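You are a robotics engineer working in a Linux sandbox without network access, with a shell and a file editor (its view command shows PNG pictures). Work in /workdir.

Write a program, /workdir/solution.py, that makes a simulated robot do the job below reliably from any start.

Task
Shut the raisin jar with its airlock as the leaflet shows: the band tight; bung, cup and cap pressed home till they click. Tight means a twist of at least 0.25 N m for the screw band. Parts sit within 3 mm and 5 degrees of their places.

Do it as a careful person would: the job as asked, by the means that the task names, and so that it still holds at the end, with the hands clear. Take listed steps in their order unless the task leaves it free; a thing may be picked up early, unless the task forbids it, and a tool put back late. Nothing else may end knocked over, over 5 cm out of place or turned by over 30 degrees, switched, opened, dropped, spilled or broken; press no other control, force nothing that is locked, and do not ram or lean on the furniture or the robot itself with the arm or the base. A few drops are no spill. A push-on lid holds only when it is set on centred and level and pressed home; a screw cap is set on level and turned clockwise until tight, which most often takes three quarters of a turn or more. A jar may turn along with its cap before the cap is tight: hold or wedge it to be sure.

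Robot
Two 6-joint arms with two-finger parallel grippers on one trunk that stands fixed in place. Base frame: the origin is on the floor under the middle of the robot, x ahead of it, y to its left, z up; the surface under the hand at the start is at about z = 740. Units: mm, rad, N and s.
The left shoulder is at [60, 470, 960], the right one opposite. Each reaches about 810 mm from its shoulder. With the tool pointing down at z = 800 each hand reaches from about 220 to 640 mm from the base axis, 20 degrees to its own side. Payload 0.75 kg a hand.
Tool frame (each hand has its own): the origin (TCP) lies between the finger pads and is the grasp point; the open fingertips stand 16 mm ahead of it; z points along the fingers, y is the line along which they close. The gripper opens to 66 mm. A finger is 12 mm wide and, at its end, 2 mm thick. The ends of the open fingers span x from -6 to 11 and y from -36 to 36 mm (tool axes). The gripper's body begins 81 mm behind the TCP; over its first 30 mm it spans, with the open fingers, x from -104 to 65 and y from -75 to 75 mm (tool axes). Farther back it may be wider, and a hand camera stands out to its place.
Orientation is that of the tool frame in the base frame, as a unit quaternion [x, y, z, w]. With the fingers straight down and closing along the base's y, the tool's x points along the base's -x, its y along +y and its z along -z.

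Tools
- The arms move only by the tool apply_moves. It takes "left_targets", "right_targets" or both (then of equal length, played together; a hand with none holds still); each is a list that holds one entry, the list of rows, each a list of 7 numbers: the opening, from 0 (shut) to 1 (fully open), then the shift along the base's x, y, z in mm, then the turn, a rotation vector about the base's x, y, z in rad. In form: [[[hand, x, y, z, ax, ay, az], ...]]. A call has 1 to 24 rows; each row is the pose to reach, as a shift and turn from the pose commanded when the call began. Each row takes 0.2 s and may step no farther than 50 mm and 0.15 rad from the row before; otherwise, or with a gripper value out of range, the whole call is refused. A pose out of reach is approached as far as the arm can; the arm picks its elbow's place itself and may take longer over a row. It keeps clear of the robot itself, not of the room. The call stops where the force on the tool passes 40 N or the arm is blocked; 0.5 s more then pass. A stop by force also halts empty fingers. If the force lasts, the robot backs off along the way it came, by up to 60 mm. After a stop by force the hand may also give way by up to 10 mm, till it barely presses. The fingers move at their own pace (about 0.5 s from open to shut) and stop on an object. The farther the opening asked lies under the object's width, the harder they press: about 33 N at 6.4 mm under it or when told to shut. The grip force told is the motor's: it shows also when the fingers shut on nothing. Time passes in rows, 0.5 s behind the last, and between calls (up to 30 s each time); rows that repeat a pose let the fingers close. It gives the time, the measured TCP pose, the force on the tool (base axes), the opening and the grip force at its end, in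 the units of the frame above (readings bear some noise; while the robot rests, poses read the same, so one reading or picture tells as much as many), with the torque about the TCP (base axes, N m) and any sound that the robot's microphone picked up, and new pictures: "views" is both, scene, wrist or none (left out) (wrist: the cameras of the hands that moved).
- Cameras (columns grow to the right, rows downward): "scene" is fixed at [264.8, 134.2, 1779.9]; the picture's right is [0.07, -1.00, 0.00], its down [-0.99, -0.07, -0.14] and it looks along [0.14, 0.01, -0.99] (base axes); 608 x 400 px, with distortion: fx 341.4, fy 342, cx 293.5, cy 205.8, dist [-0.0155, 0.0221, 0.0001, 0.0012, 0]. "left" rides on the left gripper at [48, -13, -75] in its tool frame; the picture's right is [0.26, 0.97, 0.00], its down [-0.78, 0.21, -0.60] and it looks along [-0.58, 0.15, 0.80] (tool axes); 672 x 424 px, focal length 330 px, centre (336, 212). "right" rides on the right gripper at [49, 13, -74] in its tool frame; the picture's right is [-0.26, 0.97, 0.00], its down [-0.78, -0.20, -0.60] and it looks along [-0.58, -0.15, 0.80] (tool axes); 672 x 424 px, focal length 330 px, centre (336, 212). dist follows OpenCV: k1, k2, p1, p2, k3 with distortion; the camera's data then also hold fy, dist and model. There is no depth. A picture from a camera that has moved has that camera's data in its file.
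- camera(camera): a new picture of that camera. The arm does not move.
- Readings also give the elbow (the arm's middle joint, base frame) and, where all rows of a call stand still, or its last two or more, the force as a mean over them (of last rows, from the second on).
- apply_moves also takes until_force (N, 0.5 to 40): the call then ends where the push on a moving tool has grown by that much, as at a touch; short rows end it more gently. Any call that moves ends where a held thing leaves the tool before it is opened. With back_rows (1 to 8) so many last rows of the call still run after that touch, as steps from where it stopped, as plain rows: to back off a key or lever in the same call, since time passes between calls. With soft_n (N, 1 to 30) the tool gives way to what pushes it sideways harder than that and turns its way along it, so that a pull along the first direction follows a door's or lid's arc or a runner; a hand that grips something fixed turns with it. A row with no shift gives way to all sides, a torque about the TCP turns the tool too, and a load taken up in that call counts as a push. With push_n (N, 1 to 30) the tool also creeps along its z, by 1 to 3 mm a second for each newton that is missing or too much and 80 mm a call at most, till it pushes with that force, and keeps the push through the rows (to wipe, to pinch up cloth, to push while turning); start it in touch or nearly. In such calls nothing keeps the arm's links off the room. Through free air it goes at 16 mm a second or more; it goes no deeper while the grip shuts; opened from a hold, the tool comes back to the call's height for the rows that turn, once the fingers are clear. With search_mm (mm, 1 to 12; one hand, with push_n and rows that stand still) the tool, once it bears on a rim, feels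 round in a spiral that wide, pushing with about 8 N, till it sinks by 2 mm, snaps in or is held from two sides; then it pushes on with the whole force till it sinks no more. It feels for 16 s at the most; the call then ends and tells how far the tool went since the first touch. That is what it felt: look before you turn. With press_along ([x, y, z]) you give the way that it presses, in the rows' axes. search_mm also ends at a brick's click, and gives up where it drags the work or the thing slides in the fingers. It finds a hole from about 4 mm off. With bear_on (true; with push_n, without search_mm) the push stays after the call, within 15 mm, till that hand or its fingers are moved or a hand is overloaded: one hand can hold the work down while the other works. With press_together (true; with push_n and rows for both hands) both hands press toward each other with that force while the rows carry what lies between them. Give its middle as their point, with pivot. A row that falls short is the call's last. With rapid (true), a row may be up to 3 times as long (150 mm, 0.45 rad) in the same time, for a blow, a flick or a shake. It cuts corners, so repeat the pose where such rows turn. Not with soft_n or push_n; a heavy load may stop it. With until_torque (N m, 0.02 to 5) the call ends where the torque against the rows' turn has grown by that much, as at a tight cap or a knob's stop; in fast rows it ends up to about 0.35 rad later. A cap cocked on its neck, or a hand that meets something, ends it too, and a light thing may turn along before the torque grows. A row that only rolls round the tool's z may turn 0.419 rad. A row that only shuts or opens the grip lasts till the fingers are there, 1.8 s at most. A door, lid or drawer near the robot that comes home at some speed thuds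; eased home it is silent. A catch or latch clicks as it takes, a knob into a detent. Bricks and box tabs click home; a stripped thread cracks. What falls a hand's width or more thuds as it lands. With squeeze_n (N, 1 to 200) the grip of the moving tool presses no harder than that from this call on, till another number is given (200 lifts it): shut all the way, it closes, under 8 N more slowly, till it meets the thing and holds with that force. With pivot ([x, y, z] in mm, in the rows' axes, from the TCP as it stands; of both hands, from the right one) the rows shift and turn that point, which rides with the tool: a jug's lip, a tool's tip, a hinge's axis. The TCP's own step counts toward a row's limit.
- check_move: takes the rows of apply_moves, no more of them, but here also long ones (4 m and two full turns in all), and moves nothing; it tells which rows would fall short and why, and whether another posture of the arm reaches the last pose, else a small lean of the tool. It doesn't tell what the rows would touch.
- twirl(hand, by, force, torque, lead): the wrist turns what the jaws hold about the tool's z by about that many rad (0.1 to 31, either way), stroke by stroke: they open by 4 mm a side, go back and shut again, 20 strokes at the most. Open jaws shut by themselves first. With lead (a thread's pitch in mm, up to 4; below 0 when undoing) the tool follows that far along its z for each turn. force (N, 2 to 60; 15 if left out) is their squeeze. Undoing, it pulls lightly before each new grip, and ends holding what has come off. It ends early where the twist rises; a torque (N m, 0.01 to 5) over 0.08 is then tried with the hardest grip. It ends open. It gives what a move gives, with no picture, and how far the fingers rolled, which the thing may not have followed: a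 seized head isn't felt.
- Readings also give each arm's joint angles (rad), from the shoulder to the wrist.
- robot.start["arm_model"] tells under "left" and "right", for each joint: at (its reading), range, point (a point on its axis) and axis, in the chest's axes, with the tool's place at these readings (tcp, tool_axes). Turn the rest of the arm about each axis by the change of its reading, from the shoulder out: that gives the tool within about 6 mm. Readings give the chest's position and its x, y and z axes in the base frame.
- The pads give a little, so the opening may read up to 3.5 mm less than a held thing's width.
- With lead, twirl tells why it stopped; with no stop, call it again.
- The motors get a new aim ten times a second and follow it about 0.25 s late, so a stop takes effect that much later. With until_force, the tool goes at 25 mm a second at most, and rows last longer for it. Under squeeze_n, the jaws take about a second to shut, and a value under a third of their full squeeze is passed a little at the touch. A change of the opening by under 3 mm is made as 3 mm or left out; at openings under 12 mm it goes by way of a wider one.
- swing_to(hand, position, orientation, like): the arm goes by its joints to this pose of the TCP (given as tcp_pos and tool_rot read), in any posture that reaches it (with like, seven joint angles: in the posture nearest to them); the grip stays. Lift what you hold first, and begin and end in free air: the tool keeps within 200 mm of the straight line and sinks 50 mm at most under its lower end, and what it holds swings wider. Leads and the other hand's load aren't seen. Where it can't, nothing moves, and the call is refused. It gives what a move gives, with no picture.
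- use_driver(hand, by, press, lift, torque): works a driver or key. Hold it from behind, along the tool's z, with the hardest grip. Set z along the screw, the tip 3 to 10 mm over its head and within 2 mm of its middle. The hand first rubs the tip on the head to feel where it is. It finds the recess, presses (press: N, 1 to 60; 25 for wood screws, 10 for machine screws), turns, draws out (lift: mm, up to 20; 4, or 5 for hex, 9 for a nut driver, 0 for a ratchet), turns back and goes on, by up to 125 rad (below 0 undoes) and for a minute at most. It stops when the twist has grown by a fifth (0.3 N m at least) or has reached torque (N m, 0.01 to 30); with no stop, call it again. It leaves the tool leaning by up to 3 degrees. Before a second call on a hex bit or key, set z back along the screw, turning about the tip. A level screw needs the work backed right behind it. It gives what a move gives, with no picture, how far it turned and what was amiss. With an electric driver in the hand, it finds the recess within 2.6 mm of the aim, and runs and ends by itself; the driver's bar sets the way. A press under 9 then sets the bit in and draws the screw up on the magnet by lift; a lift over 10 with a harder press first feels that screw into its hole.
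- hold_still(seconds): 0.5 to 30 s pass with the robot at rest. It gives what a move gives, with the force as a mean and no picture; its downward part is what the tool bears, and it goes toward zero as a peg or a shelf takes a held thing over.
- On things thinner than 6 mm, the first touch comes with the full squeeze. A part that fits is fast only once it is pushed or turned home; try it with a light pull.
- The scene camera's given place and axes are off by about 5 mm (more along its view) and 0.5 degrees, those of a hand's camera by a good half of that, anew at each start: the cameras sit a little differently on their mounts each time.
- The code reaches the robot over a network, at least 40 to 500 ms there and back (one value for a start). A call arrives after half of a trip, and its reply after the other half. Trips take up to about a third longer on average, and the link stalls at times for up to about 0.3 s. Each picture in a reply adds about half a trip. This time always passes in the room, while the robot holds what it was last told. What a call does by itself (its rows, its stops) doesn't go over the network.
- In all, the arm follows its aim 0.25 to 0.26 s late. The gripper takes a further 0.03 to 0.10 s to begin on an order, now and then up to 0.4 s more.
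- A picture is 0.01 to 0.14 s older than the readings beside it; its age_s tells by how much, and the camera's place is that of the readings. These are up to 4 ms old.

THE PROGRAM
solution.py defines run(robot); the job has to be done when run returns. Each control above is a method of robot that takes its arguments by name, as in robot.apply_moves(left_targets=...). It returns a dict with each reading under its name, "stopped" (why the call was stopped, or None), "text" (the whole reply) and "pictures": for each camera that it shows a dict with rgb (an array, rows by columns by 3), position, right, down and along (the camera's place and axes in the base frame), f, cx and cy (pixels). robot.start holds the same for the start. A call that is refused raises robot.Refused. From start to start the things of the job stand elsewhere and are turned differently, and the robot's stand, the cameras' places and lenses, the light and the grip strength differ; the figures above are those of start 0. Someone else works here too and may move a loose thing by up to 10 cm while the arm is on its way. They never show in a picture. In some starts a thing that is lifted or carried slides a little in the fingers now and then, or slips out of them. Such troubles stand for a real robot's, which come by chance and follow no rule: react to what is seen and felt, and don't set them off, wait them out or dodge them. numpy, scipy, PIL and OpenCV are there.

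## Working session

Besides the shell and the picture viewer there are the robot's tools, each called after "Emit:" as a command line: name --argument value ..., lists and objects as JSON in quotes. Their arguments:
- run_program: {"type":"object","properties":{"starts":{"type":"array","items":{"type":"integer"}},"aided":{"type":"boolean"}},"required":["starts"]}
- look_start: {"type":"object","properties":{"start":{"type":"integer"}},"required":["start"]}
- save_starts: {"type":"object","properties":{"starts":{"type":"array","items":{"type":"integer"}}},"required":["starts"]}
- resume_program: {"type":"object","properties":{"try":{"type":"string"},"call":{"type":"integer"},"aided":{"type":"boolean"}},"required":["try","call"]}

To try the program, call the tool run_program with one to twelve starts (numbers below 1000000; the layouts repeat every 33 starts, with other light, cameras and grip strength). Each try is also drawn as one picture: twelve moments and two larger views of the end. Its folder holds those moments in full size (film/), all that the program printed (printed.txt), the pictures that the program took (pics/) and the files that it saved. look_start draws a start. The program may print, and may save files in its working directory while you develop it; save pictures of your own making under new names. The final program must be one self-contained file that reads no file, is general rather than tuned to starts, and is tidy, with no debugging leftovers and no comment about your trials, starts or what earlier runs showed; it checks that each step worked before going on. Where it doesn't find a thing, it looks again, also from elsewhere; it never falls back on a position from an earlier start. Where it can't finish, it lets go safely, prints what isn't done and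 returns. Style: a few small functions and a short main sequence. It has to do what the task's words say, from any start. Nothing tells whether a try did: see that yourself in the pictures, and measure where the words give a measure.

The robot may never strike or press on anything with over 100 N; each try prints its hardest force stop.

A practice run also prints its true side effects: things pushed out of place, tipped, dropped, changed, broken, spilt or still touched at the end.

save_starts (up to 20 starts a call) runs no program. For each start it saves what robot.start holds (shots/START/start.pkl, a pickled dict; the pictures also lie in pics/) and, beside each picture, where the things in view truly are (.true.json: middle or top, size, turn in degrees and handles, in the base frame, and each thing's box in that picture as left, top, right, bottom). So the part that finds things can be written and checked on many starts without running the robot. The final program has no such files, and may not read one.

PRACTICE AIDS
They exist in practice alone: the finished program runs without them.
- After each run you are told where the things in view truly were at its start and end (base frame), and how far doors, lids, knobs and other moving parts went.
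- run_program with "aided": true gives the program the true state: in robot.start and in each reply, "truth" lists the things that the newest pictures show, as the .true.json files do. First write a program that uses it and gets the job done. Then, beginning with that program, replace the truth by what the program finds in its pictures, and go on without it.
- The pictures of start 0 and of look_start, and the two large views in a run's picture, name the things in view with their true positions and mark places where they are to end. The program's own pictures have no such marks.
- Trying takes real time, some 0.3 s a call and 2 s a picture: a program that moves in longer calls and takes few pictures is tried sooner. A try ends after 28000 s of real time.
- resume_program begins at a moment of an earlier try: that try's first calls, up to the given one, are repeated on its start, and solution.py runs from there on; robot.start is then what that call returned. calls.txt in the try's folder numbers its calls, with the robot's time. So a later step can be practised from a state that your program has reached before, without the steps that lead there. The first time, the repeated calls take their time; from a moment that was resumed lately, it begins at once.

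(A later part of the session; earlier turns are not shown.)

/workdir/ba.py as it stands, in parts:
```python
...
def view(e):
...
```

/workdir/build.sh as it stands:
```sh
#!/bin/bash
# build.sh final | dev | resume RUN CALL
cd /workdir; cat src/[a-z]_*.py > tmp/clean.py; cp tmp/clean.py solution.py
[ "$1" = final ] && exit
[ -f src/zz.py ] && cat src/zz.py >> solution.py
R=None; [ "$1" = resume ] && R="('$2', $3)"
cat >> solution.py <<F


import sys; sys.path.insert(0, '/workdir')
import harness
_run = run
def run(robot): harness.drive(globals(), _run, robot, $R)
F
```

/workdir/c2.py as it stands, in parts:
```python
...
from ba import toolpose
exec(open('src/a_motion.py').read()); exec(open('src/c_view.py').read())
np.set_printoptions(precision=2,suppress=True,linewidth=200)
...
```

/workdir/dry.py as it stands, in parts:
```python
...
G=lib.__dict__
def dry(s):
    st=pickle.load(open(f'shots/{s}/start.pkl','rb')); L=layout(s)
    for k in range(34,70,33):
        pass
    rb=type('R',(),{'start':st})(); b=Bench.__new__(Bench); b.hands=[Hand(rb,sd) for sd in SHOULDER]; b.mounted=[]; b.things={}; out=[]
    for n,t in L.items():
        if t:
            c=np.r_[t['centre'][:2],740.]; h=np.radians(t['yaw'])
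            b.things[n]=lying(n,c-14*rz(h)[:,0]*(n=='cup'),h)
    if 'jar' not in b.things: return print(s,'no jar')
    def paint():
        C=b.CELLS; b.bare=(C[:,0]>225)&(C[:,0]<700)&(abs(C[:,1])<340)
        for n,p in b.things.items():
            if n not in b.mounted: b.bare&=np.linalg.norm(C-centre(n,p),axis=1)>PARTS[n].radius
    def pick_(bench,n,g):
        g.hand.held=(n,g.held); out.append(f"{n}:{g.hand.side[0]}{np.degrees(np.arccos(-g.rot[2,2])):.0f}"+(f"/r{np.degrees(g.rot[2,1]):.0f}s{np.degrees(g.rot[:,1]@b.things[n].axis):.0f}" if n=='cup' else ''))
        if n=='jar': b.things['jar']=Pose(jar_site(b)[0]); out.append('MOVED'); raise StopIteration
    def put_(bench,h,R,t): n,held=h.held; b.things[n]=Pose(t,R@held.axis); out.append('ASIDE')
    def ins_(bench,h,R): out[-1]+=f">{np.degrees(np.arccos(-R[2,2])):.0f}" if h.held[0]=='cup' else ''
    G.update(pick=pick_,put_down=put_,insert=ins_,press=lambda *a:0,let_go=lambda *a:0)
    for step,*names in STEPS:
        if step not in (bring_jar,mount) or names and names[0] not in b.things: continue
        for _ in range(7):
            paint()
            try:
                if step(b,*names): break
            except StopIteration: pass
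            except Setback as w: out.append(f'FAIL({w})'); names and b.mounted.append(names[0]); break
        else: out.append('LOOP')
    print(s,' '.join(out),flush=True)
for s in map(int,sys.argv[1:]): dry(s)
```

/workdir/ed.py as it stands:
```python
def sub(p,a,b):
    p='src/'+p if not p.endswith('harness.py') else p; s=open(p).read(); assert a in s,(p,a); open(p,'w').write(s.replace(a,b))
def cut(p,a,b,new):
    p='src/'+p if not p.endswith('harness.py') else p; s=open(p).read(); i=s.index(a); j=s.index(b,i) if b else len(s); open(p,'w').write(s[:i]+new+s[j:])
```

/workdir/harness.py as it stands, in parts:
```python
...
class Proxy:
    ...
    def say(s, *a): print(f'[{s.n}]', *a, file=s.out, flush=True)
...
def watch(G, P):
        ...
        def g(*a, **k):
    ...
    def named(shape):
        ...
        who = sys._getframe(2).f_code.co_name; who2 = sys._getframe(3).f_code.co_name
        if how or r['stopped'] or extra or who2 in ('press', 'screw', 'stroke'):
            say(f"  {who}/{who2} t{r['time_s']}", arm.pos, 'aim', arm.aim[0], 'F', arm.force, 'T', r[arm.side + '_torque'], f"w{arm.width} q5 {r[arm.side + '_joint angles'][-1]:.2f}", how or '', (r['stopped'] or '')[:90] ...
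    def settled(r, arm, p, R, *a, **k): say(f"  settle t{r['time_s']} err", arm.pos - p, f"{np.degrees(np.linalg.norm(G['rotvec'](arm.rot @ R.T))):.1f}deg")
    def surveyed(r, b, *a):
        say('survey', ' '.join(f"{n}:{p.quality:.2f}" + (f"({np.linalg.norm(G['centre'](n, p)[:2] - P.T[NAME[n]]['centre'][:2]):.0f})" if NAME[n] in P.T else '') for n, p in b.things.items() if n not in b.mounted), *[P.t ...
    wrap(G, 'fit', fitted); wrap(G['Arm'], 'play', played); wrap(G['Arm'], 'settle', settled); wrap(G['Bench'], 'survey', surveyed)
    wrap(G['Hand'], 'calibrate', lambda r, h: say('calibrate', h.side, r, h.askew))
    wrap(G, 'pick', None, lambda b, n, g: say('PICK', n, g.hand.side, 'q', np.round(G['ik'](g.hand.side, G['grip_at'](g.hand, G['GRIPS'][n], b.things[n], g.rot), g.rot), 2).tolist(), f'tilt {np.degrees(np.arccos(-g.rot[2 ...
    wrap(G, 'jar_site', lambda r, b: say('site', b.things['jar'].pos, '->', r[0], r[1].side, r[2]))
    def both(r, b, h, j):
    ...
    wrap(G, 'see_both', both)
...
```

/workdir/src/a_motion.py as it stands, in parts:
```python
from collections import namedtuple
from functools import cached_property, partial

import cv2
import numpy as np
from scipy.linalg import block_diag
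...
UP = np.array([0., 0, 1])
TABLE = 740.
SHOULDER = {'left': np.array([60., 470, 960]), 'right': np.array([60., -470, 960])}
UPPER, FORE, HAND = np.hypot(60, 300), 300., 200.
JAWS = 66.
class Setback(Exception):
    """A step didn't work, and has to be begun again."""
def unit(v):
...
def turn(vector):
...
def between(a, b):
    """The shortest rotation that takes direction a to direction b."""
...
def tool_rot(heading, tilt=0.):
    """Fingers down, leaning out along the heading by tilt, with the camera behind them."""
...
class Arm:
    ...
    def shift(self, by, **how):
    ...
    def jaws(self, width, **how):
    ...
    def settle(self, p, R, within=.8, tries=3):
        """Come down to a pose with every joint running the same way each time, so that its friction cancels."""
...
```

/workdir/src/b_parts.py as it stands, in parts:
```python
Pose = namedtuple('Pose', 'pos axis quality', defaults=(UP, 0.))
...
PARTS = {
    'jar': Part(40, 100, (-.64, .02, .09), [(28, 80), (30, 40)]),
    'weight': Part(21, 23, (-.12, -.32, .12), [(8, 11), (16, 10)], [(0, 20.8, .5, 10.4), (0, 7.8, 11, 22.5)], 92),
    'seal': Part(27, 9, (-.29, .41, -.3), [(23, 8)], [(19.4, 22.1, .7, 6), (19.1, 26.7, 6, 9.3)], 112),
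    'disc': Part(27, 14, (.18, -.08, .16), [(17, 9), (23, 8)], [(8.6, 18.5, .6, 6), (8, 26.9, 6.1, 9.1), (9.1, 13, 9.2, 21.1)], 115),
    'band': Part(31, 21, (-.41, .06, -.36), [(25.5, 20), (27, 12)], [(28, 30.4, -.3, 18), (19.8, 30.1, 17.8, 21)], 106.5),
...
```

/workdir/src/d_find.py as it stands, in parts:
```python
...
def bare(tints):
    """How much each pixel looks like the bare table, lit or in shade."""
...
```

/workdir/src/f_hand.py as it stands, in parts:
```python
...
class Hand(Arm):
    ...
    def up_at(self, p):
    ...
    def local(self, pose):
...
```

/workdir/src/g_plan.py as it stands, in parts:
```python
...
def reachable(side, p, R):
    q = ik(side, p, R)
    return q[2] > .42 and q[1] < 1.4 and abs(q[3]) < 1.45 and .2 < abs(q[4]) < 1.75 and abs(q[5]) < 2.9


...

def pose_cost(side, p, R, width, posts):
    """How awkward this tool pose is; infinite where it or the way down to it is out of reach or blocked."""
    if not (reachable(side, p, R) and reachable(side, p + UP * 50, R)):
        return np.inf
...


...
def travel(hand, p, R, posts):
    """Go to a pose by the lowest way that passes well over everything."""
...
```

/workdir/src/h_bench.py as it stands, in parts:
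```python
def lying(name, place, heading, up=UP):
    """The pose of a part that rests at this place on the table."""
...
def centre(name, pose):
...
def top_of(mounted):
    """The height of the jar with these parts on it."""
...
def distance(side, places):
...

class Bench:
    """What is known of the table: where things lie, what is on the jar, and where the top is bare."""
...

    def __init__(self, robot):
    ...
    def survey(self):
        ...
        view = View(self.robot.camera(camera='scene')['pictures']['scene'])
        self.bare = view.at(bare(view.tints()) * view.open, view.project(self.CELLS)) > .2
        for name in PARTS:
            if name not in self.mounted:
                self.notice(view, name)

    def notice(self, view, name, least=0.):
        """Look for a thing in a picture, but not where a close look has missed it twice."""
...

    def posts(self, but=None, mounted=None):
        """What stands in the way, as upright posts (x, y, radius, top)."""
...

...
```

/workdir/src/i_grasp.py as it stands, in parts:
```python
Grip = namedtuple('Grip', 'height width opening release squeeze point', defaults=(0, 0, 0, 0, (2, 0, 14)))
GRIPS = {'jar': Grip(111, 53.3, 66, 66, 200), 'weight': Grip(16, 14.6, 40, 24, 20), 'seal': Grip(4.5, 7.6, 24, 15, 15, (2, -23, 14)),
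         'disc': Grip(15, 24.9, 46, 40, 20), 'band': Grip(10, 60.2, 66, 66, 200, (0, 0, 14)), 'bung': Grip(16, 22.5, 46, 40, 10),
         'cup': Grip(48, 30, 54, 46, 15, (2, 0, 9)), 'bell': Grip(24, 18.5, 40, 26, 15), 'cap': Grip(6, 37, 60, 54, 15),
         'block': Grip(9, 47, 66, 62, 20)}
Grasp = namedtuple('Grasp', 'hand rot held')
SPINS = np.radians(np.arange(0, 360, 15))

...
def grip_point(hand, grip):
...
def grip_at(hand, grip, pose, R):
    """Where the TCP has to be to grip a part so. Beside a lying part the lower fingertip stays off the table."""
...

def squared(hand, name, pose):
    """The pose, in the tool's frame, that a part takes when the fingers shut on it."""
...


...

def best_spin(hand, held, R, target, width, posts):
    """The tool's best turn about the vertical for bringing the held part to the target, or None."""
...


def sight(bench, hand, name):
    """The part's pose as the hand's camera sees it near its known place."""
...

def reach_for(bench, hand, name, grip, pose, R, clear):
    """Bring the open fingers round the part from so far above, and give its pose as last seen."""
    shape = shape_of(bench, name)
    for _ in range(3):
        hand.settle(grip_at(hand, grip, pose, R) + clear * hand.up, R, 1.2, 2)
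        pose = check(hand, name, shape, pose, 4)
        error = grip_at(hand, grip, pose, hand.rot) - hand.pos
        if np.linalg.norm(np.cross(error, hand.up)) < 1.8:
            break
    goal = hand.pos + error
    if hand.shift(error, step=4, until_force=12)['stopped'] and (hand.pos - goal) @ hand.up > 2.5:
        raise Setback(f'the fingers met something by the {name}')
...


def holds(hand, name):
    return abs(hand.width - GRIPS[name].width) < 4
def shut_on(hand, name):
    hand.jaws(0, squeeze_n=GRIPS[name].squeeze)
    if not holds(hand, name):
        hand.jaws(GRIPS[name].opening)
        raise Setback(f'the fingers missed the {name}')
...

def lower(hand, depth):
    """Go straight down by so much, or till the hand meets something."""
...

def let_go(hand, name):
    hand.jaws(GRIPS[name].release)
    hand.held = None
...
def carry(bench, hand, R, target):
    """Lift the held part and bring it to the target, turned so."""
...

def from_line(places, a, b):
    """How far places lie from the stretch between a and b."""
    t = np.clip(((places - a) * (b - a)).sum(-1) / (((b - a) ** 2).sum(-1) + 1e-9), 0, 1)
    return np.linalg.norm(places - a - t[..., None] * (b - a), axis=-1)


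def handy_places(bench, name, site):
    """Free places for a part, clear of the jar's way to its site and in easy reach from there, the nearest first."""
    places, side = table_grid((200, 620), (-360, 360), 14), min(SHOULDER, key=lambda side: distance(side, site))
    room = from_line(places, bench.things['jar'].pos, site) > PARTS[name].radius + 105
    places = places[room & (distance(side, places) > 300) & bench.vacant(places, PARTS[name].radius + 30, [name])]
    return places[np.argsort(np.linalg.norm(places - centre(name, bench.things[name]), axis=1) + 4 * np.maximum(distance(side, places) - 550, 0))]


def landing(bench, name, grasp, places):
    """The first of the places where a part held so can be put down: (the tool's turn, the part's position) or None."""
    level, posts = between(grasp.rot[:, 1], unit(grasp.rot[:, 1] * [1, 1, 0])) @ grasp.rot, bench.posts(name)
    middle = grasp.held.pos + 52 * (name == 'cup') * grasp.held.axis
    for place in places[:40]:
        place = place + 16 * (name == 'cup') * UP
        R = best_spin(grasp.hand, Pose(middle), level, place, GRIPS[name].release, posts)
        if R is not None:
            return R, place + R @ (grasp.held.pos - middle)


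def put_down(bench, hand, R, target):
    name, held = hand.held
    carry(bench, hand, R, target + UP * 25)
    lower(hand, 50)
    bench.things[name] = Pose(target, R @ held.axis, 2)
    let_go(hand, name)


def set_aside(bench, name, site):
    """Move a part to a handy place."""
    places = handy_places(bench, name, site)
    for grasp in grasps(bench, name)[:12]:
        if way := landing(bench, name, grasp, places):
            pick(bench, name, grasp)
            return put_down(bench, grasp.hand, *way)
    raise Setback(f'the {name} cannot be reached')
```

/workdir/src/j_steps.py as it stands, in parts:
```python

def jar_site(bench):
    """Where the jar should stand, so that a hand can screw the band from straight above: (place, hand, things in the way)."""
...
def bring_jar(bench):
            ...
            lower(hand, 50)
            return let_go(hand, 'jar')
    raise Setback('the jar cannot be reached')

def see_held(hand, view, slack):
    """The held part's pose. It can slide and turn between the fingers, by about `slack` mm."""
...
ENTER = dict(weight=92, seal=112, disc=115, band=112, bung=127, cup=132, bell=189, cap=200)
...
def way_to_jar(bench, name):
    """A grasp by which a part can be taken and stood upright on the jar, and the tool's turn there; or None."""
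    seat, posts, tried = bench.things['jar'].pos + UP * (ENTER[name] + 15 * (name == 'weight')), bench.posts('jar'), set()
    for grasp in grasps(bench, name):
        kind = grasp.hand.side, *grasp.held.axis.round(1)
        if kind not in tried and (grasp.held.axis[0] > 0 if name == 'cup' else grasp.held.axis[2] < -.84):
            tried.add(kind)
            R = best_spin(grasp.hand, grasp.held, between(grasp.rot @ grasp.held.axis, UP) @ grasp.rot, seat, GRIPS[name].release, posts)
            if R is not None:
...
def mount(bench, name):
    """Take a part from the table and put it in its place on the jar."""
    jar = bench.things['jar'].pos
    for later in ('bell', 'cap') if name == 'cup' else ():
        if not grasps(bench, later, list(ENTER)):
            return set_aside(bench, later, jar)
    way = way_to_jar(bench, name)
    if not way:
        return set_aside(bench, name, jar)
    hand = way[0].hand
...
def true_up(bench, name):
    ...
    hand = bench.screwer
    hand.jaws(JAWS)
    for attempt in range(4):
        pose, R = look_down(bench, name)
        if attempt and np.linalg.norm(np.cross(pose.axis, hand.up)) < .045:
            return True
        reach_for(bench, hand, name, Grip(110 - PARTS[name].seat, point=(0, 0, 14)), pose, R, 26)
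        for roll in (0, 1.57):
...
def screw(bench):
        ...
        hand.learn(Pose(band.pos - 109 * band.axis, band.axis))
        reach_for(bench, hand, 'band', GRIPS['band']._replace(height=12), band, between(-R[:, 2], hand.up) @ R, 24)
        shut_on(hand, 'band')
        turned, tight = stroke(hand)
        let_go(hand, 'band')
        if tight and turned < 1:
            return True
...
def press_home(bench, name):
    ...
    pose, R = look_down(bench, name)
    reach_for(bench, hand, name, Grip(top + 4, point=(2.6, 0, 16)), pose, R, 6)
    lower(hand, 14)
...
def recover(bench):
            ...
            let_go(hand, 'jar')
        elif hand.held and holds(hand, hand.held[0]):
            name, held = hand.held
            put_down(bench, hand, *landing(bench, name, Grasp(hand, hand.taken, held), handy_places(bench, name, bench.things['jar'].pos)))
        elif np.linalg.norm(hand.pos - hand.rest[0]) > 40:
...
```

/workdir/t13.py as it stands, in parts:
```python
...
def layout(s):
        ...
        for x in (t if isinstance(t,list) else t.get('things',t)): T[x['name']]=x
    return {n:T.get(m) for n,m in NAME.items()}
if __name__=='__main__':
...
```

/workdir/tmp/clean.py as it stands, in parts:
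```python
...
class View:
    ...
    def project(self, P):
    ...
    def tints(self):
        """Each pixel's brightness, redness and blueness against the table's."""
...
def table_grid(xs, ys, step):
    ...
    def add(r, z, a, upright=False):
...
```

View /workdir/tmp/s.png

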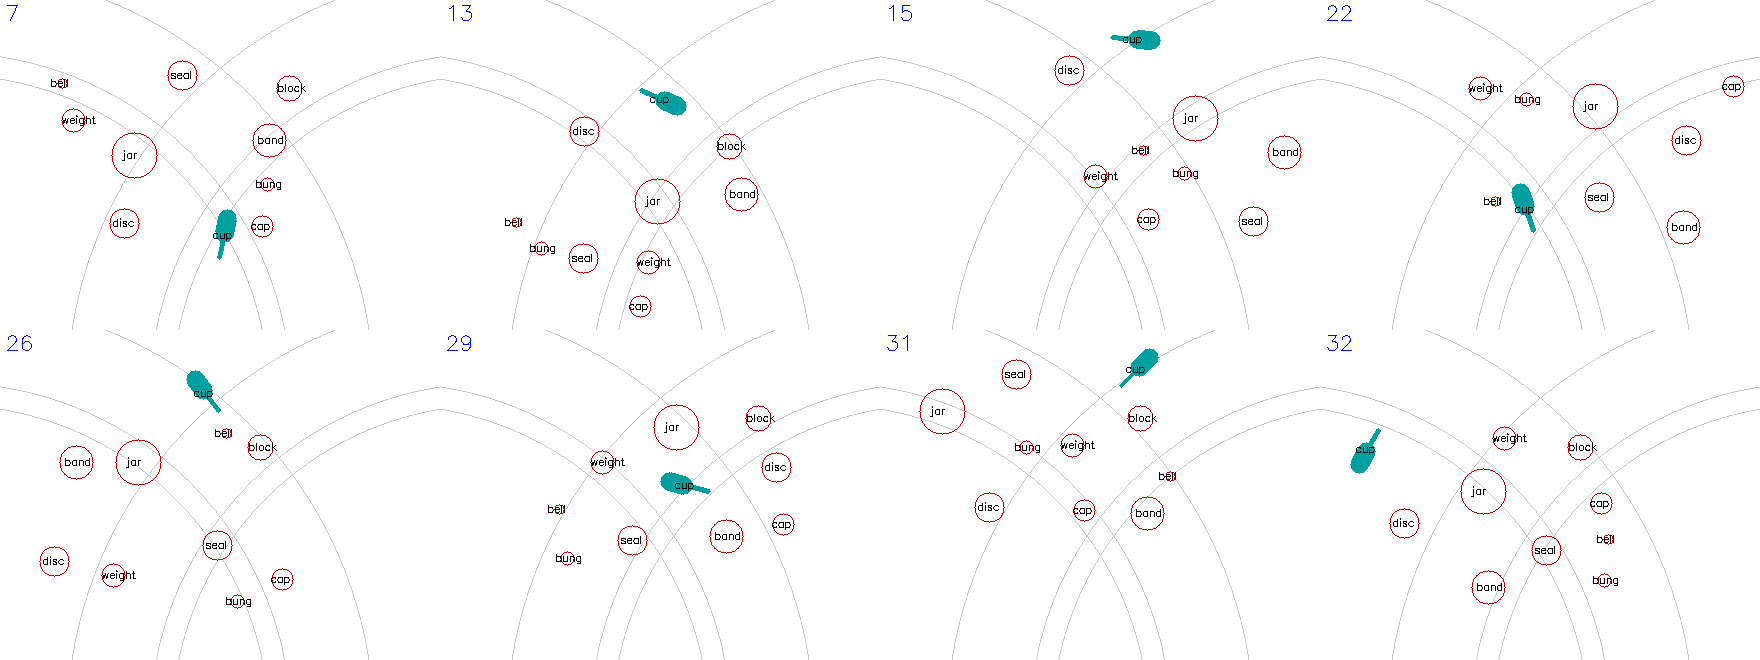

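```bash
cd /workdir && python3 - <<'E'
from ed import *
sub('a_motion.py',"from collections import namedtuple\n","from collections import namedtuple\nfrom copy import copy\n")
sub('a_motion.py',"from functools import cached_property, partial\n","from functools import cached_property\nfrom heapq import heappop, heappush\nfrom itertools import islice\n")
sub('h_bench.py',"""        self.bare = view.at(bare(view.tints()) * view.open, view.project(self.CELLS)) > .2
        for name in PARTS:
            if name not in self.mounted:
                self.notice(view, name)
""","""        taken = view.at(bare(view.tints()) * view.open, view.project(self.CELLS)) < .2
        for name in self.loose():
            self.notice(view, name)
            pose, top = self.things[name], top_of(self.mounted) if name == 'jar' else PARTS[name].height
            shade = view.eye + (centre(name, pose) + UP * top - view.eye) * (view.eye[2] - TABLE) / (view.eye[2] - TABLE - top)
            taken &= from_line(self.CELLS, centre(name, pose), shade) > PARTS[name].radius + 14
        self.clutter = self.CELLS[taken]

    def loose(self):
        return [name for name in PARTS if name not in self.mounted]

    def supposing(self, jar, mounted):
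        other = copy(self)
        other.things, other.mounted = {**self.things, 'jar': Pose(jar)}, mounted
        return other
""")
cut('h_bench.py',"    def posts(",None,'''    def posts(self, but=None):
        """What stands in the way, as upright posts (x, y, radius, top)."""
        rows, top = [], top_of(self.mounted)
        for name in set(self.loose()) & set(self.things) - {but}:
            pose = self.things[name]
            if name == 'jar':
                tiers = [(0, 41, 98), (0, 31, min(top, 133)), (0, 20, top)]
            else:
                tiers = [(10, 9, 24), (38, 17, 32), (64, 17, 32)] if name == 'cup' else [(0, PARTS[name].radius, PARTS[name].tubes[-1][3])]
            rows += [[*(pose.pos + z * pose.axis)[:2], r, TABLE + h] for z, r, h in tiers]
        if but:
            near = np.linalg.norm(self.clutter - centre(but, self.things[but]), axis=1) < min(PARTS[but].radius + 45, 70)
            rows += [[x, y, 3, TABLE + 18] for x, y, _ in self.clutter[near]]
        return np.array(rows + [[0, 0, 1, 0]])

    def room(self, places, ignore=()):
        """How far each place lies from the nearest thing on the table, but for those named."""
        gaps = [np.linalg.norm(places - centre(n, self.things[n]), axis=1) - PARTS[n].radius for n in self.loose() if n not in ignore]
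        return np.min(gaps + [cKDTree(self.clutter).query(places)[0]], 0)
''')
cut('i_grasp.py',"def from_line","def handy_places","")
sub('h_bench.py',"class Bench:",'''def from_line(places, a, b):
    """How far places lie from the stretch between a and b."""
    t = np.clip(((places - a) * (b - a)).sum(-1) / (((b - a) ** 2).sum(-1) + 1e-9), 0, 1)
    return np.linalg.norm(places - a - t[..., None] * (b - a), axis=-1)


class Bench:''')
sub('i_grasp.py',""",
         'block': Grip(9, 47, 66, 62, 20)}
Grasp = namedtuple('Grasp', 'hand rot held')""","""}
BY_MOUTH, BY_STEM = GRIPS['cup']._replace(height=66), Grip(13, 11, 30, 26, 15, (2.6, 0, 11))
Grasp = namedtuple('Grasp', 'hand grip rot held')""")
cut('i_grasp.py',"def squared","def best_spin",'''def squared(hand, grip, pose):
    """The pose, in the tool's frame, that a part takes when the fingers shut on it."""
    middle, axis = pose.pos + grip.height * pose.axis, unit(pose.axis * [1, 0, 1])
    middle[1] = grip_point(hand, grip)[1]
    return Pose(middle - grip.height * axis, axis)


def hover_at(hand, grip, pose, R):
    """Where the TCP has to be for the camera to have a good view of a part."""
    return pose.pos + (grip.height - 5) * pose.axis - R @ (grip_point(hand, grip) + [-8, 0, 52])


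def tool_turns(name, pose):
    """The grips and turns of the tool that could take a part: (how awkward, grip, turn)."""
    tilts = np.radians([0, 8, 16, 24, 32, 39, 45, 50, 55, -8, -16, -24])
    if name != 'cup':
        return [(6 * abs(tilt) * (1 + (tilt < 0)), GRIPS[name], tool_rot(spin, tilt)) for tilt in tilts for spin in SPINS]
    heading, turns = np.arctan2(-pose.axis[1], -pose.axis[0]), []
    for R in (tool_rot(heading + flip + skew, tilt) for tilt in tilts for flip in (0, np.pi) for skew in (0, -.26, .26)):
        lean, skew = R[:, 2] @ pose.axis, R[:, 1] @ pose.axis
        for roll in np.arange(-6, 7) * .15:
            awkward, rolled = 4 * abs(lean) + 4 * abs(roll) + 10 * abs(skew), turn(roll * pose.axis) @ R
            if abs(roll) < .5:
                turns += [(awkward + 30 * roll ** 2 + extra, grip, rolled) for extra, grip in ((0, GRIPS['cup']), (4, BY_MOUTH))]
            if lean > -.15:
                turns.append((awkward + 6, BY_STEM, rolled))
    return turns


def grasps(bench, name):
    """The ways to take a part off the table, the easiest first."""
    pose, posts, queue = bench.things[name], bench.posts(name), []
    for awkward, grip, R in tool_turns(name, pose):
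        for hand in bench.hands:
            if distance(hand.side, pose.pos + grip.height * pose.axis - (HAND + 10) * R[:, 2]) < 630:
                heappush(queue, (awkward + .008 * distance(hand.side, bench.things['jar'].pos), len(queue), Grasp(hand, grip, R, None)))
    while queue:
        cost, i, (hand, grip, R, held) = heappop(queue)
        if held:
            yield Grasp(hand, grip, R, held)
            continue
        p = grip_at(hand, grip, pose, R)
        cost += pose_cost(hand.side, p, R, grip.opening, posts)
        if cost < np.inf and (cost := cost + pose_cost(hand.side, hover_at(hand, grip, pose, R), R, grip.opening, posts, 15) / 2) < np.inf:
            heappush(queue, (cost, i, Grasp(hand, grip, R, squared(hand, grip, Pose(R.T @ (pose.pos - p), R.T @ pose.axis)))))


''')
sub('g_plan.py',"def pose_cost(side, p, R, width, posts):","def pose_cost(side, p, R, width, posts, above=30):")
sub('g_plan.py',"p + UP * 50, R)","p + UP * above, R)")
sub('g_plan.py',"q[2] > .42 and q[1] < 1.4","q[2] > .36 and q[1] < 1.5")
cut('i_grasp.py',"def holds","def lower",'''def holds(hand, grip):
    return abs(hand.width - grip.width) < 4


def shut_on(hand, name, grip):
    hand.jaws(0, squeeze_n=grip.squeeze)
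    if not holds(hand, grip):
        hand.jaws(grip.opening)
        raise Setback(f'the fingers missed the {name}')


def pick(bench, name, grasp):
    """Take hold of a part that is on the table."""
    hand, grip, known = grasp.hand, grasp.grip, bench.things[name]
    hand.jaws(grip.opening)
    R = between(UP, hand.up_at(known.pos)) @ grasp.rot
    over = hover_at(hand, grip, known, R)
    travel(hand, over, R, bench.posts())
    hand.settle(over, R, 3, 1)
    pose = sight(bench, hand, name)
    if name == 'cup':
        if pose.axis @ known.axis < .9:
            bench.things[name] = lying(name, centre(name, known), np.arctan2(-pose.axis[1], -pose.axis[0]))._replace(quality=2)
            raise Setback('the cup lies another way')
        R = between(known.axis, pose.axis) @ grasp.rot
    back = -26 * R[:, 2] if name == 'cup' else hand.up * (24 if name == 'band' else 13)
    pose = hand.local(reach_for(bench, hand, name, grip, pose, R, back))
    shut_on(hand, name, grip)
    hand.held, hand.grasp = (name, squared(hand, grip, pose)), grasp


''')
sub('i_grasp.py',"def reach_for(bench, hand, name, grip, pose, R, clear):\n    \"\"\"Bring the open fingers round the part from so far above,","def reach_for(bench, hand, name, grip, pose, R, back):\n    \"\"\"Bring the open fingers round the part from so far back,")
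sub('i_grasp.py',"+ clear * hand.up, R, 1.2, 2)","+ back, R, 1.2, 2)")
sub('i_grasp.py',"np.cross(error, hand.up)) < 1.8","np.cross(error, unit(back))) < 1.8")
sub('i_grasp.py',"(hand.pos - goal) @ hand.up > 2.5","(hand.pos - goal) @ unit(back) > 2.5")
sub('i_grasp.py',"def let_go(hand, name):\n    hand.jaws(GRIPS[name].release)","def let_go(hand):\n    hand.jaws(hand.grasp.grip.release)")
sub('i_grasp.py',"    if not holds(hand, name):\n        hand.held = None","    if not holds(hand, hand.grasp.grip):\n        hand.held = None")
cut('i_grasp.py',"def handy_places",None,'''def handy_places(bench, name, site):
    """Free places for a part, clear of the jar's way to its site and in easy reach from there, the handiest first."""
    places, side = table_grid((200, 640), (-400, 400), 20), min(SHOULDER, key=lambda side: distance(side, site))
    radius, way = PARTS[name].radius, np.linalg.norm(places - centre(name, bench.things[name]), axis=1)
    room, lane = bench.room(places, [name]) - radius, from_line(places, bench.things['jar'].pos, site) - radius
    cost = way + 4 * np.maximum(distance(side, places) - 550, 0) + 10 * np.maximum(35 - room, 0) + 5 * np.maximum(115 - lane, 0)
    good = (room > 15) & (lane > 75) & (way > 50) & (distance(side, places) > 280)
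    return places[good][np.argsort(cost[good])]


def landing(bench, name, grasp, places):
    """The first of the places where a part held so can be put down: (the tool's turn, the part's position) or None."""
    level, posts = between(grasp.rot[:, 1], unit(grasp.rot[:, 1] * [1, 1, 0])) @ grasp.rot, bench.posts(name)
    middle = grasp.held.pos + 52 * (name == 'cup') * grasp.held.axis
    for place in places[distance(grasp.hand.side, places) < 580 + 200 * np.hypot(*level[:2, 2])][:40]:
        place = place + 16 * (name == 'cup') * UP
        R = best_spin(grasp.hand, Pose(middle), level, place, grasp.grip.release, posts)
        if R is not None:
            return R, place + R @ (grasp.held.pos - middle)


def put_down(bench, hand, R, target):
    name, held = hand.held
    carry(bench, hand, R, target + UP * 25)
    lower(hand, 50)
    bench.things[name] = Pose(target, R @ held.axis, 2)
    let_go(hand)


def set_aside(bench, name, site):
    """Move a part to a handy place, or else first what keeps the hand from it."""
    places = handy_places(bench, name, site)
    for grasp in islice(grasps(bench, name), 12):
        if way := landing(bench, name, grasp, places):
            pick(bench, name, grasp)
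            return put_down(bench, grasp.hand, *way)
    for other in set(bench.loose()) - {name, 'jar', 'block'}:
        without = bench.supposing(bench.things['jar'].pos, bench.mounted)
        del without.things[other]
        if not any(grasps(bench, name)) and any(grasps(without, name)) and any(grasps(bench, other)):
            return set_aside(bench, other, site)
    raise Setback(f'the {name} cannot be reached')
''')
cut('j_steps.py',"def jar_site","def see_held",'''def blocked(bench, site):
    """The parts that could not be taken in their turn if the jar stood at this site."""
    return {name for i, name in enumerate(ENTER) if name not in bench.mounted and not any(grasps(bench.supposing(site, list(ENTER)[:i]), name))}


def jar_site(bench):
    """Where the jar should stand, for a hand to work on it from straight above and get at every part: (place, grasp, parts in the way)."""
    jar, parts = bench.things['jar'].pos, set(bench.loose()) - {'jar'}
    places = np.vstack([jar, table_grid((260, 620), (-320, 320), 20)])
    cost, in_way, near = .012 * np.linalg.norm(places - jar, axis=1) + 3., {}, np.min([distance(s, places) for s in SHOULDER], 0)
    cost += 100 * ((bench.room(places, PARTS) < 55) | (near > 530)) + .015 * abs(near - 480)
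    for name in parts:
        at, radius = centre(name, bench.things[name]), PARTS[name].radius
        in_way[name] = (from_line(at, jar, places) < radius + 52) | (np.linalg.norm(places - at, axis=1) < radius + 66)
        lean = np.min([np.maximum(distance(s, places) - 540, distance(s, at) - 585) for s in SHOULDER], 0)
        cost += in_way[name] * (100 if name == 'block' else 2.5) + (name != 'block') * np.clip(lean / 100, 0, 2) ** 2 / 2
        in_way[name][0] = False
    cost[0] = 0 if near[0] < 555 else 100
    posts, holds, fixed, best = bench.posts('jar'), list(islice(grasps(bench, 'jar'), 60)), {n for n in parts - {'block'} if not any(grasps(bench, n))}, (100,)
    for i in np.argsort(cost)[:40]:
        if cost[i] >= best[0]:
            break
        grasp = next((g for g in holds if pose_cost(g.hand.side, places[i] - g.rot @ g.held.pos, g.rot, JAWS, posts) < np.inf), None)
        lane = {name for name in parts if in_way[name][i]}
        if (grasp or i == 0) and not lane & fixed:
            stuck = blocked(bench, places[i]) - lane
            best = min(best, (cost[i] + 2.5 * len(stuck) + 15 * len(stuck & fixed), i, grasp, sorted(lane | stuck - fixed)))
    if len(best) == 1:
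        raise Setback('the jar cannot be brought into reach')
    return places[best[1]], best[2] if best[1] else None, best[3]


def bring_jar(bench):
    """Move the jar and the parts round it, as far as need be."""
    site, grasp, in_way = jar_site(bench)
    if in_way:
        return set_aside(bench, in_way[0], site)
    if not grasp:
        return True
    hand, way = grasp.hand, site - bench.things['jar'].pos
    pick(bench, 'jar', grasp)
    hand.shift(hand.up * 30, step=6)
    hand.shift(between(UP, hand.up) @ way, step=10)
    lower(hand, 50)
    let_go(hand)


''')
sub('j_steps.py',"""        if kind not in tried and (grasp.held.axis[0] > 0 if name == 'cup' else grasp.held.axis[2] < -.84):""","""        if kind not in tried and grasp.grip is not BY_STEM and (grasp.held.axis[0] > 0 if name == 'cup' else grasp.held.axis[2] < -.84):""")
sub('j_steps.py',"seat, GRIPS[name].release, posts)","seat, grasp.grip.release, posts)")
cut('j_steps.py',"    jar = bench.things['jar'].pos\n    for later","    way = way_to_jar","")
sub('j_steps.py',"return set_aside(bench, name, jar)","return set_aside(bench, name, bench.things['jar'].pos)")
sub('j_steps.py',"let_go(hand, name)","let_go(hand)")
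sub('j_steps.py',"let_go(hand, 'jar')","let_go(hand)")
sub('j_steps.py',"        let_go(hand, 'band')\n","        hand.jaws(JAWS)\n        hand.shift(hand.up * 55, step=12)\n")
sub('j_steps.py',"shut_on(hand, 'band')","shut_on(hand, 'band', GRIPS['band'])")
sub('j_steps.py',"pose, R, 26)","pose, R, 26 * hand.up)")
sub('j_steps.py',"@ R, 24)","@ R, 24 * hand.up)")
sub('j_steps.py',"pose, R, 6)","pose, R, 6 * hand.up)")
sub('j_steps.py',"holds(hand, hand.held[0])","holds(hand, hand.grasp.grip)")
sub('j_steps.py',"Grasp(hand, hand.taken, held)","hand.grasp._replace(held=held)")
sub('harness.py',"G['GRIPS'][n], b.things","g.grip, b.things")
sub('harness.py',"say('PICK', n, g.hand.side,","say('PICK', n, g.grip.height, g.hand.side,")
sub('harness.py',"r[1].side, r[2]","r[1] and r[1].hand.side, r[2]")
s=open('dry.py').read()
s=s.replace("""C=b.CELLS; b.bare=(C[:,0]>225)&(C[:,0]<700)&(abs(C[:,1])<340)
        for n,p in b.things.items():
            if n not in b.mounted: b.bare&=np.linalg.norm(C-centre(n,p),axis=1)>PARTS[n].radius""","b.clutter=clutter")
s=s.replace("b.things={}; out=[]","b.things={}; out=[]; b.misses={n:[] for n in PARTS}")
s=s.replace("    def paint():","""    y0=L['block']['centre'][1] if L['block'] else -170; x0=L['block']['centre'][0] if L['block'] else 590; C=b.CELLS
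    clutter=C[~((C[:,0]>x0-325)&(C[:,0]<x0+170)&(C[:,1]>y0-70-100*(y0>-100)*0)&(C[:,1]<y0+405))]
    b.things.setdefault('block',Pose(np.array([x0,y0,740.])))
    for n in PARTS: b.things.setdefault(n,Pose(np.array([400.,480,740])))
    def paint():""")
s=s.replace('''f"/r{np''','''f"/h{g.grip.height}r{np''').replace("    print(s,' '.join(out),flush=True)","    print(s,' '.join(out),f'{time.time()-t0:.0f}s',flush=True)").replace("def dry(s):","def dry(s):\n    t0=time.time()")
open('dry.py','w').write(s)
E
./build.sh dev; python3 - <<'E'
from t13 import *
for s in range(0,33,4):
    L=layout(s); b=L['block']
    if b: print(s,b['centre'][:2],np.array([t['centre'][:2] for t in L.values() if t]).min(0)-b['centre'][:2],np.array([t['centre'][:2] for t in L.values() if t]).max(0)-b['centre'][:2])
E
ls runs/023_start3/pics | head -3;  python3 pic.py 023_start3:5 023_start6:5 023_start5:5 023_start0:5 2 1
```

```text
0 [540.0, -70.0] [-258.    0.] [ 78. 294.]
4 [540.0, -70.0] [-244.  -69.] [ 44. 230.]
8 [590.0, -120.0] [-241.  -60.] [ 35. 340.]
12 [490.0, -220.0] [-220.  -55.] [ 97. 331.]
16 [490.0, -120.0] [-246.  -85.] [ 28. 369.]
20 [540.0, -170.0] [-236.  -19.] [  0. 382.]
24 [540.0, -170.0] [-262.  -23.] [ 91. 344.]
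28 [540.0, -170.0] [-251.  -36.] [102. 317.]
32 [540.0, -70.0] [-243.  -48.] [ 15. 367.]
000_left.json
000_left.png
000_right.json
ok
```

View /workdir/tmp/s.png

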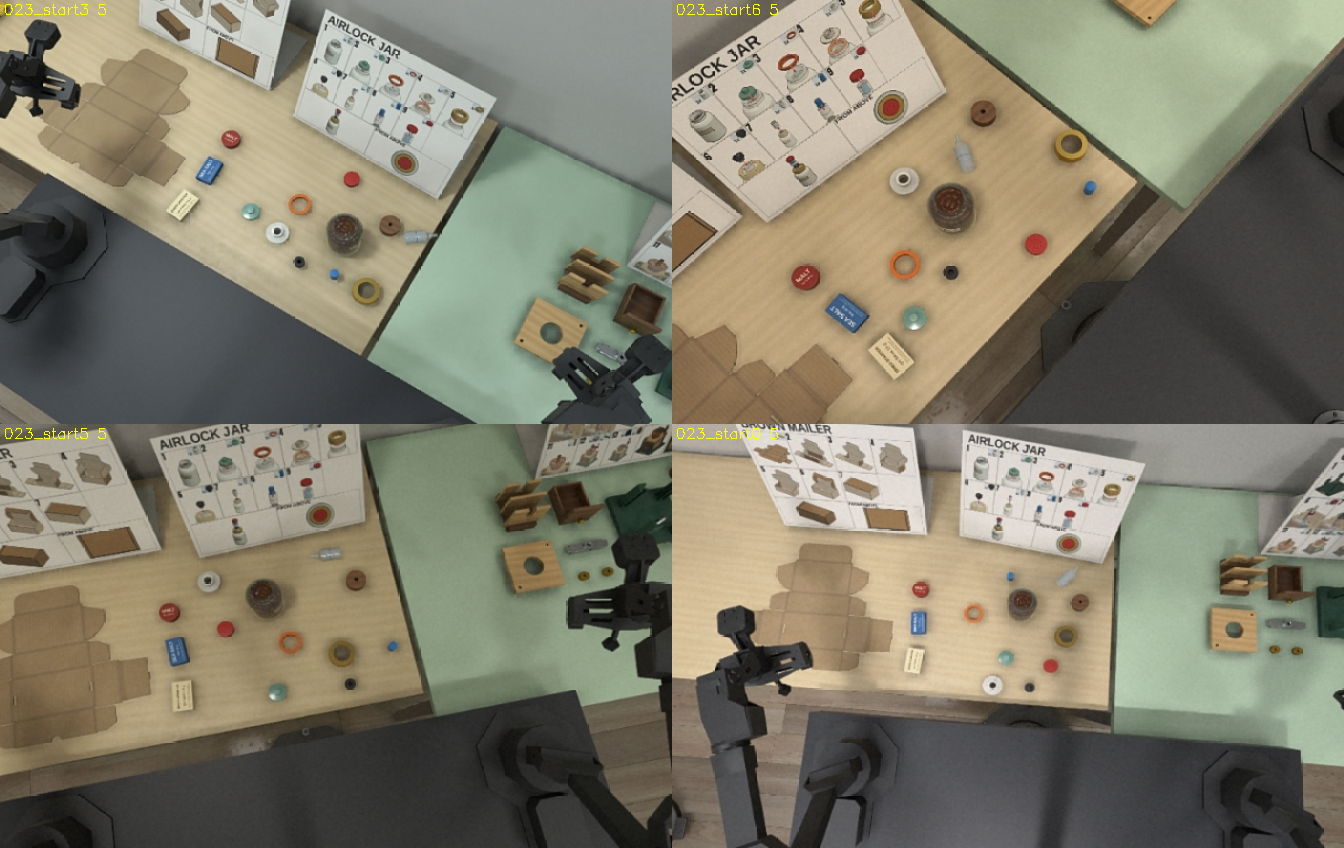

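```bash
cd /workdir && sed -i 's/x0-325/x0-285/; s/x0+170/x0+125/; s/y0-70-100\*(y0>-100)\*0/y0-100/; s/y0+405/y0+415/' dry.py && cat > dry.sh <<'E'
(timeout 550 python3 dry.py $(seq 0 2 32) > tmp/d0.txt 2>&1 & timeout 550 python3 dry.py $(seq 1 2 32) > tmp/d1.txt 2>&1; wait); sort -n tmp/d0.txt tmp/d1.txt | sed -E 's/weight/w/g; s/ ASIDE/!/g; s/ MOVED/!/g; s/ [a-z]*:[lr](0|8|16)( |$)/\2/g; s/ [a-z]*:[lr](0|8|16)( |$)/\2/g; s/ [a-z]*:[lr](0|8|16)( |$)/\2/g; s/r-?0s/s/g; s/s-?0//g'
E
bash dry.sh
```

```text
0 w:l0! jar:l8! band:l24 cup:l50/h48s-15>40 cap:l24 4s
1 jar:l8! cup:r12/h48r9! cup:l8/h48>82 bell:l32 3s
2 jar:l0! cup:l50/h48! cup:l0/h48s15>90 2s
3 cup:r0/h48>90 bell:r24 cap:l24 1s
4 jar:l32! disc:l24 cup:l26/h48r-25>90 cap:r0! 8s
5 jar:r24! w:l24 cup:r12/h48r-9>82 bell:r24 3s
6 disc:l32 band:l32 cup:r29/h48r24s15>82 1s
7 seal:l45! band:r0! band:l32 bung:l24 cup:l0/h48>90 1s
8 disc:l8! jar:l24! w:l50! cup:l18/h48r-9>106 bell:r24 cap:r24 2s
9 cup:l0/h48>90 1s
10 bung:r24 cup:r0/h48>90 bell:l0! cap:r32 1s
11 bung:l0! jar:l16! disc:l32 cup:r8/h48>98 4s
12 jar:l8! w:l24 bung:r24 cup:r0/h48>90 bell:r24 cap:r24 2s
13 jar:l0! cup:r32/h48>58 5s
14 jar:l8! cup:r18/h48r-9>106 cap:r32 3s
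15 FAIL(the jar cannot be brought into reach) disc:l32! FAIL(the band cannot be reached) FAIL(the cup cannot be reached) 7s
16 band:r8! jar:r24! cup:l0/h48>90 4s
17 jar:l0! w:r0! w:l32 seal:l32 cup:r8/h48>98 bell:r0! cap:l24 3s
18 disc:r32! cup:r0/h48s-15>90 1s
19 disc:l32 cup:r39/h48>51 bell:l32 cap:r24 2s
20 cup:r0/h48>90 1s
21 disc:l8! cup:r0/h48>90 1s
22 jar:r16! w:l16! bung:l24! cup:r8/h48s15>98 FAIL(the cap cannot be reached) 125s
23 jar:r16! seal:r24 disc:r39! cup:r9/h48r-8s15>90 bell:r24 2s
24 jar:l24! disc:l24 cup:r0/h48>90 cap:r0! 2s
25 jar:r0! band:l24 cup:r23/h48r-17>106 2s
26 jar:l0! cup:l37/h13r-31s15! cup:l18/h48r8>96 bell:l32 3s
27 seal:l0! jar:l16! band:l32 cup:l9/h48r-9>90 cap:r24! 5s
28 jar:r8! w:r24 disc:l24 bung:r32 cup:r12/h48r-9>98 bell:l32 2s
29 FAIL(the band cannot be reached) w:l0! w:r32 seal:r32 disc:r32 band:r32 bung:r32 cup:r19/h48r17>98 bell:l0! bell:r0! bell:r0! bell:r0! bell:r0! bell:r0! bell:r0! LOOP cap:r0! cap:r0! cap:r0! cap:r0! cap:r0! cap:r0! cap:r0! LOOP 4s
30 jar:r0! w:l24 seal:l24 disc:r32 bung:r24 cup:r0/h48>90 cap:r32 2s
31 jar:l0! seal:l32 band:l24 cup:r46/h13r-38s-15! cup:l16/h48>87 bell:r0! 2s
32 jar:l0! disc:l24 cup:l9/h48r9>90 bell:l24 cap:l32 2s
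```

```bash
cd /workdir && python3 - <<'E'
s=open('t13.py').read()
s=s.replace("    return {n:T.get(m)","""    for n,d in (('malt tin',(-5,-450)),('salt pack',(95,-445)),('dried starter pack',(205,-445))):
        if n in T: T.setdefault('airlock block',dict(centre=[T[n]['centre'][0]+d[0],T[n]['centre'][1]+d[1],750],yaw=0,guess=1))
    return {n:T.get(m)""")
open('t13.py','w').write(s)
E
python3 -c "
from t13 import *
for s in (15,17,19,22,29): print(s,layout(s)['block'])"; python3 dry.py 15 17 19 22 29; cat > t15.py <<'E'
import sys; sys.argv=['x']
exec(open('dry.py').read().replace("    G.update(","    G['B']=b; paint(); return\n    G.update("))
dry(29); b=G['B']
for n in ENTER: print(n,centre(n,b.things[n]),[(g.hand.side,round(np.degrees(np.arccos(-g.rot[2,2])))) for g in islice(grasps(b,n),4)])
r=jar_site(b); print(r[0],r[2]); print(handy_places(b,'band',r[0])[:5])
E
python3 t15.py
```

```text
15 {'centre': [590.0, -270.0, 750], 'yaw': 0, 'guess': 1}
17 {'centre': [490.0, -220.0, 750], 'yaw': 0, 'guess': 1}
19 {'centre': [640.0, -270.0, 750], 'yaw': 0, 'guess': 1}
22 {'centre': [590.0, -270.0, 750], 'yaw': 0, 'guess': 1}
29 {'name': 'airlock block', 'centre': [590.0, -170.0, 750.0], 'size': [48.0, 48.0, 20.0], 'yaw': -90.0, 'tilt': 0, 'foot_top_z': [740.0, 760.0]}
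15 jar:r0 MOVED weight:r8 seal:r0 disc:l32 ASIDE disc:r0 band:r32 bung:r32 cup:r39/h66r-24s-15>66 bell:r0 cap:r0 2s
17 jar:l0 MOVED weight:r0 ASIDE weight:l0 seal:l32 disc:l16 band:l8 bung:l0 cup:r0/h48r0s-0>90 bell:r0 ASIDE bell:l0 cap:l24 2s
19 weight:r0 seal:l24 disc:l32 band:r0 bung:r8 cup:r39/h48r0s-0>51 bell:l32 cap:r24 1s
22 jar:r16 MOVED weight:l16 ASIDE weight:r0 seal:r16 disc:r24 band:r0 bung:l24 ASIDE bung:r0 cup:r8/h48r0s15>98 bell:r16 cap:r0 2s
29 FAIL(the band cannot be reached) weight:l0 ASIDE weight:r32 seal:r32 disc:r32 band:r32 bung:r32 cup:r19/h48r17s0>98 bell:l0 ASIDE bell:r0 ASIDE bell:r0 ASIDE bell:r0 ASIDE bell:r0 ASIDE bell:r0 ASIDE bell:r0 ASIDE LOOP cap:r0 ASIDE cap:r0 ASIDE cap:r0 ASIDE cap:r0 ASIDE cap:r0 ASIDE cap:r0 ASIDE cap:r0 ASIDE LOOP 4s
weight [514. 100. 740.] [('left', 0), ('left', 0), ('left', 0), ('left', 8)]
seal [378.  48. 740.] [('left', 0), ('left', 0), ('left', 0), ('left', 0)]
disc [ 505. -200.  740.] [('right', 0), ('right', 0), ('right', 0), ('right', 0)]
band [ 386. -115.  740.] [('right', 0), ('right', 0), ('right', 0), ('right', 0)]
bung [348. 160. 740.] [('left', 0), ('left', 0), ('left', 0), ('left', 0)]
cup [476.4 -32.4 740. ] [('right', 25), ('right', 33), ('right', 39), ('right', 24)]
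bell [433. 173. 740.] [('left', 0), ('left', 0), ('left', 0), ('left', 0)]
cap [ 407. -213.  740.] [('right', 0), ('right', 0), ('right', 0), ('right', 0)]
[360. -60. 740.] ['band', 'cup']
[[440. 100. 740.]
 [400. 120. 740.]
 [600. 120. 740.]
 [600. 100. 740.]
 [600.  80. 740.]]
```

```bash
cd /workdir && python3 - <<'E'
from ed import *
sub('i_grasp.py',"def best_spin",'''def kinds(grasps):
    """The first grasp of each kind: by one hand, with one grip and one lean."""
    seen = set()
    for grasp in grasps:
        kind = grasp.hand.side, grasp.grip, *grasp.held.axis.round(1)
        if kind not in seen:
            seen.add(kind)
            yield grasp


def best_spin''')
sub('i_grasp.py',"for grasp in islice(grasps(bench, name), 12):","for grasp in kinds(grasps(bench, name)):")
cut('j_steps.py',"    seat, posts, tried =","            R = best_spin","""    seat, posts = bench.things['jar'].pos + UP * (ENTER[name] + 15 * (name == 'weight')), bench.posts('jar')
    for grasp in kinds(grasps(bench, name)):
        if grasp.grip is not BY_STEM and (grasp.held.axis[0] > 0 if name == 'cup' else grasp.held.axis[2] < -.84):
""")
sub('j_steps.py',"list(islice(grasps(bench, 'jar'), 60))","list(kinds(grasps(bench, 'jar')))")
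sub('a_motion.py',"from itertools import islice\n","")
E
./build.sh dev; bash dry.sh | grep -E "FAIL|LOOP|^29|Error"
```

```text
29 band:l24! cup:l19/h48r17! jar:r32! cup:l8/h48>82 bell:l24 3s
```

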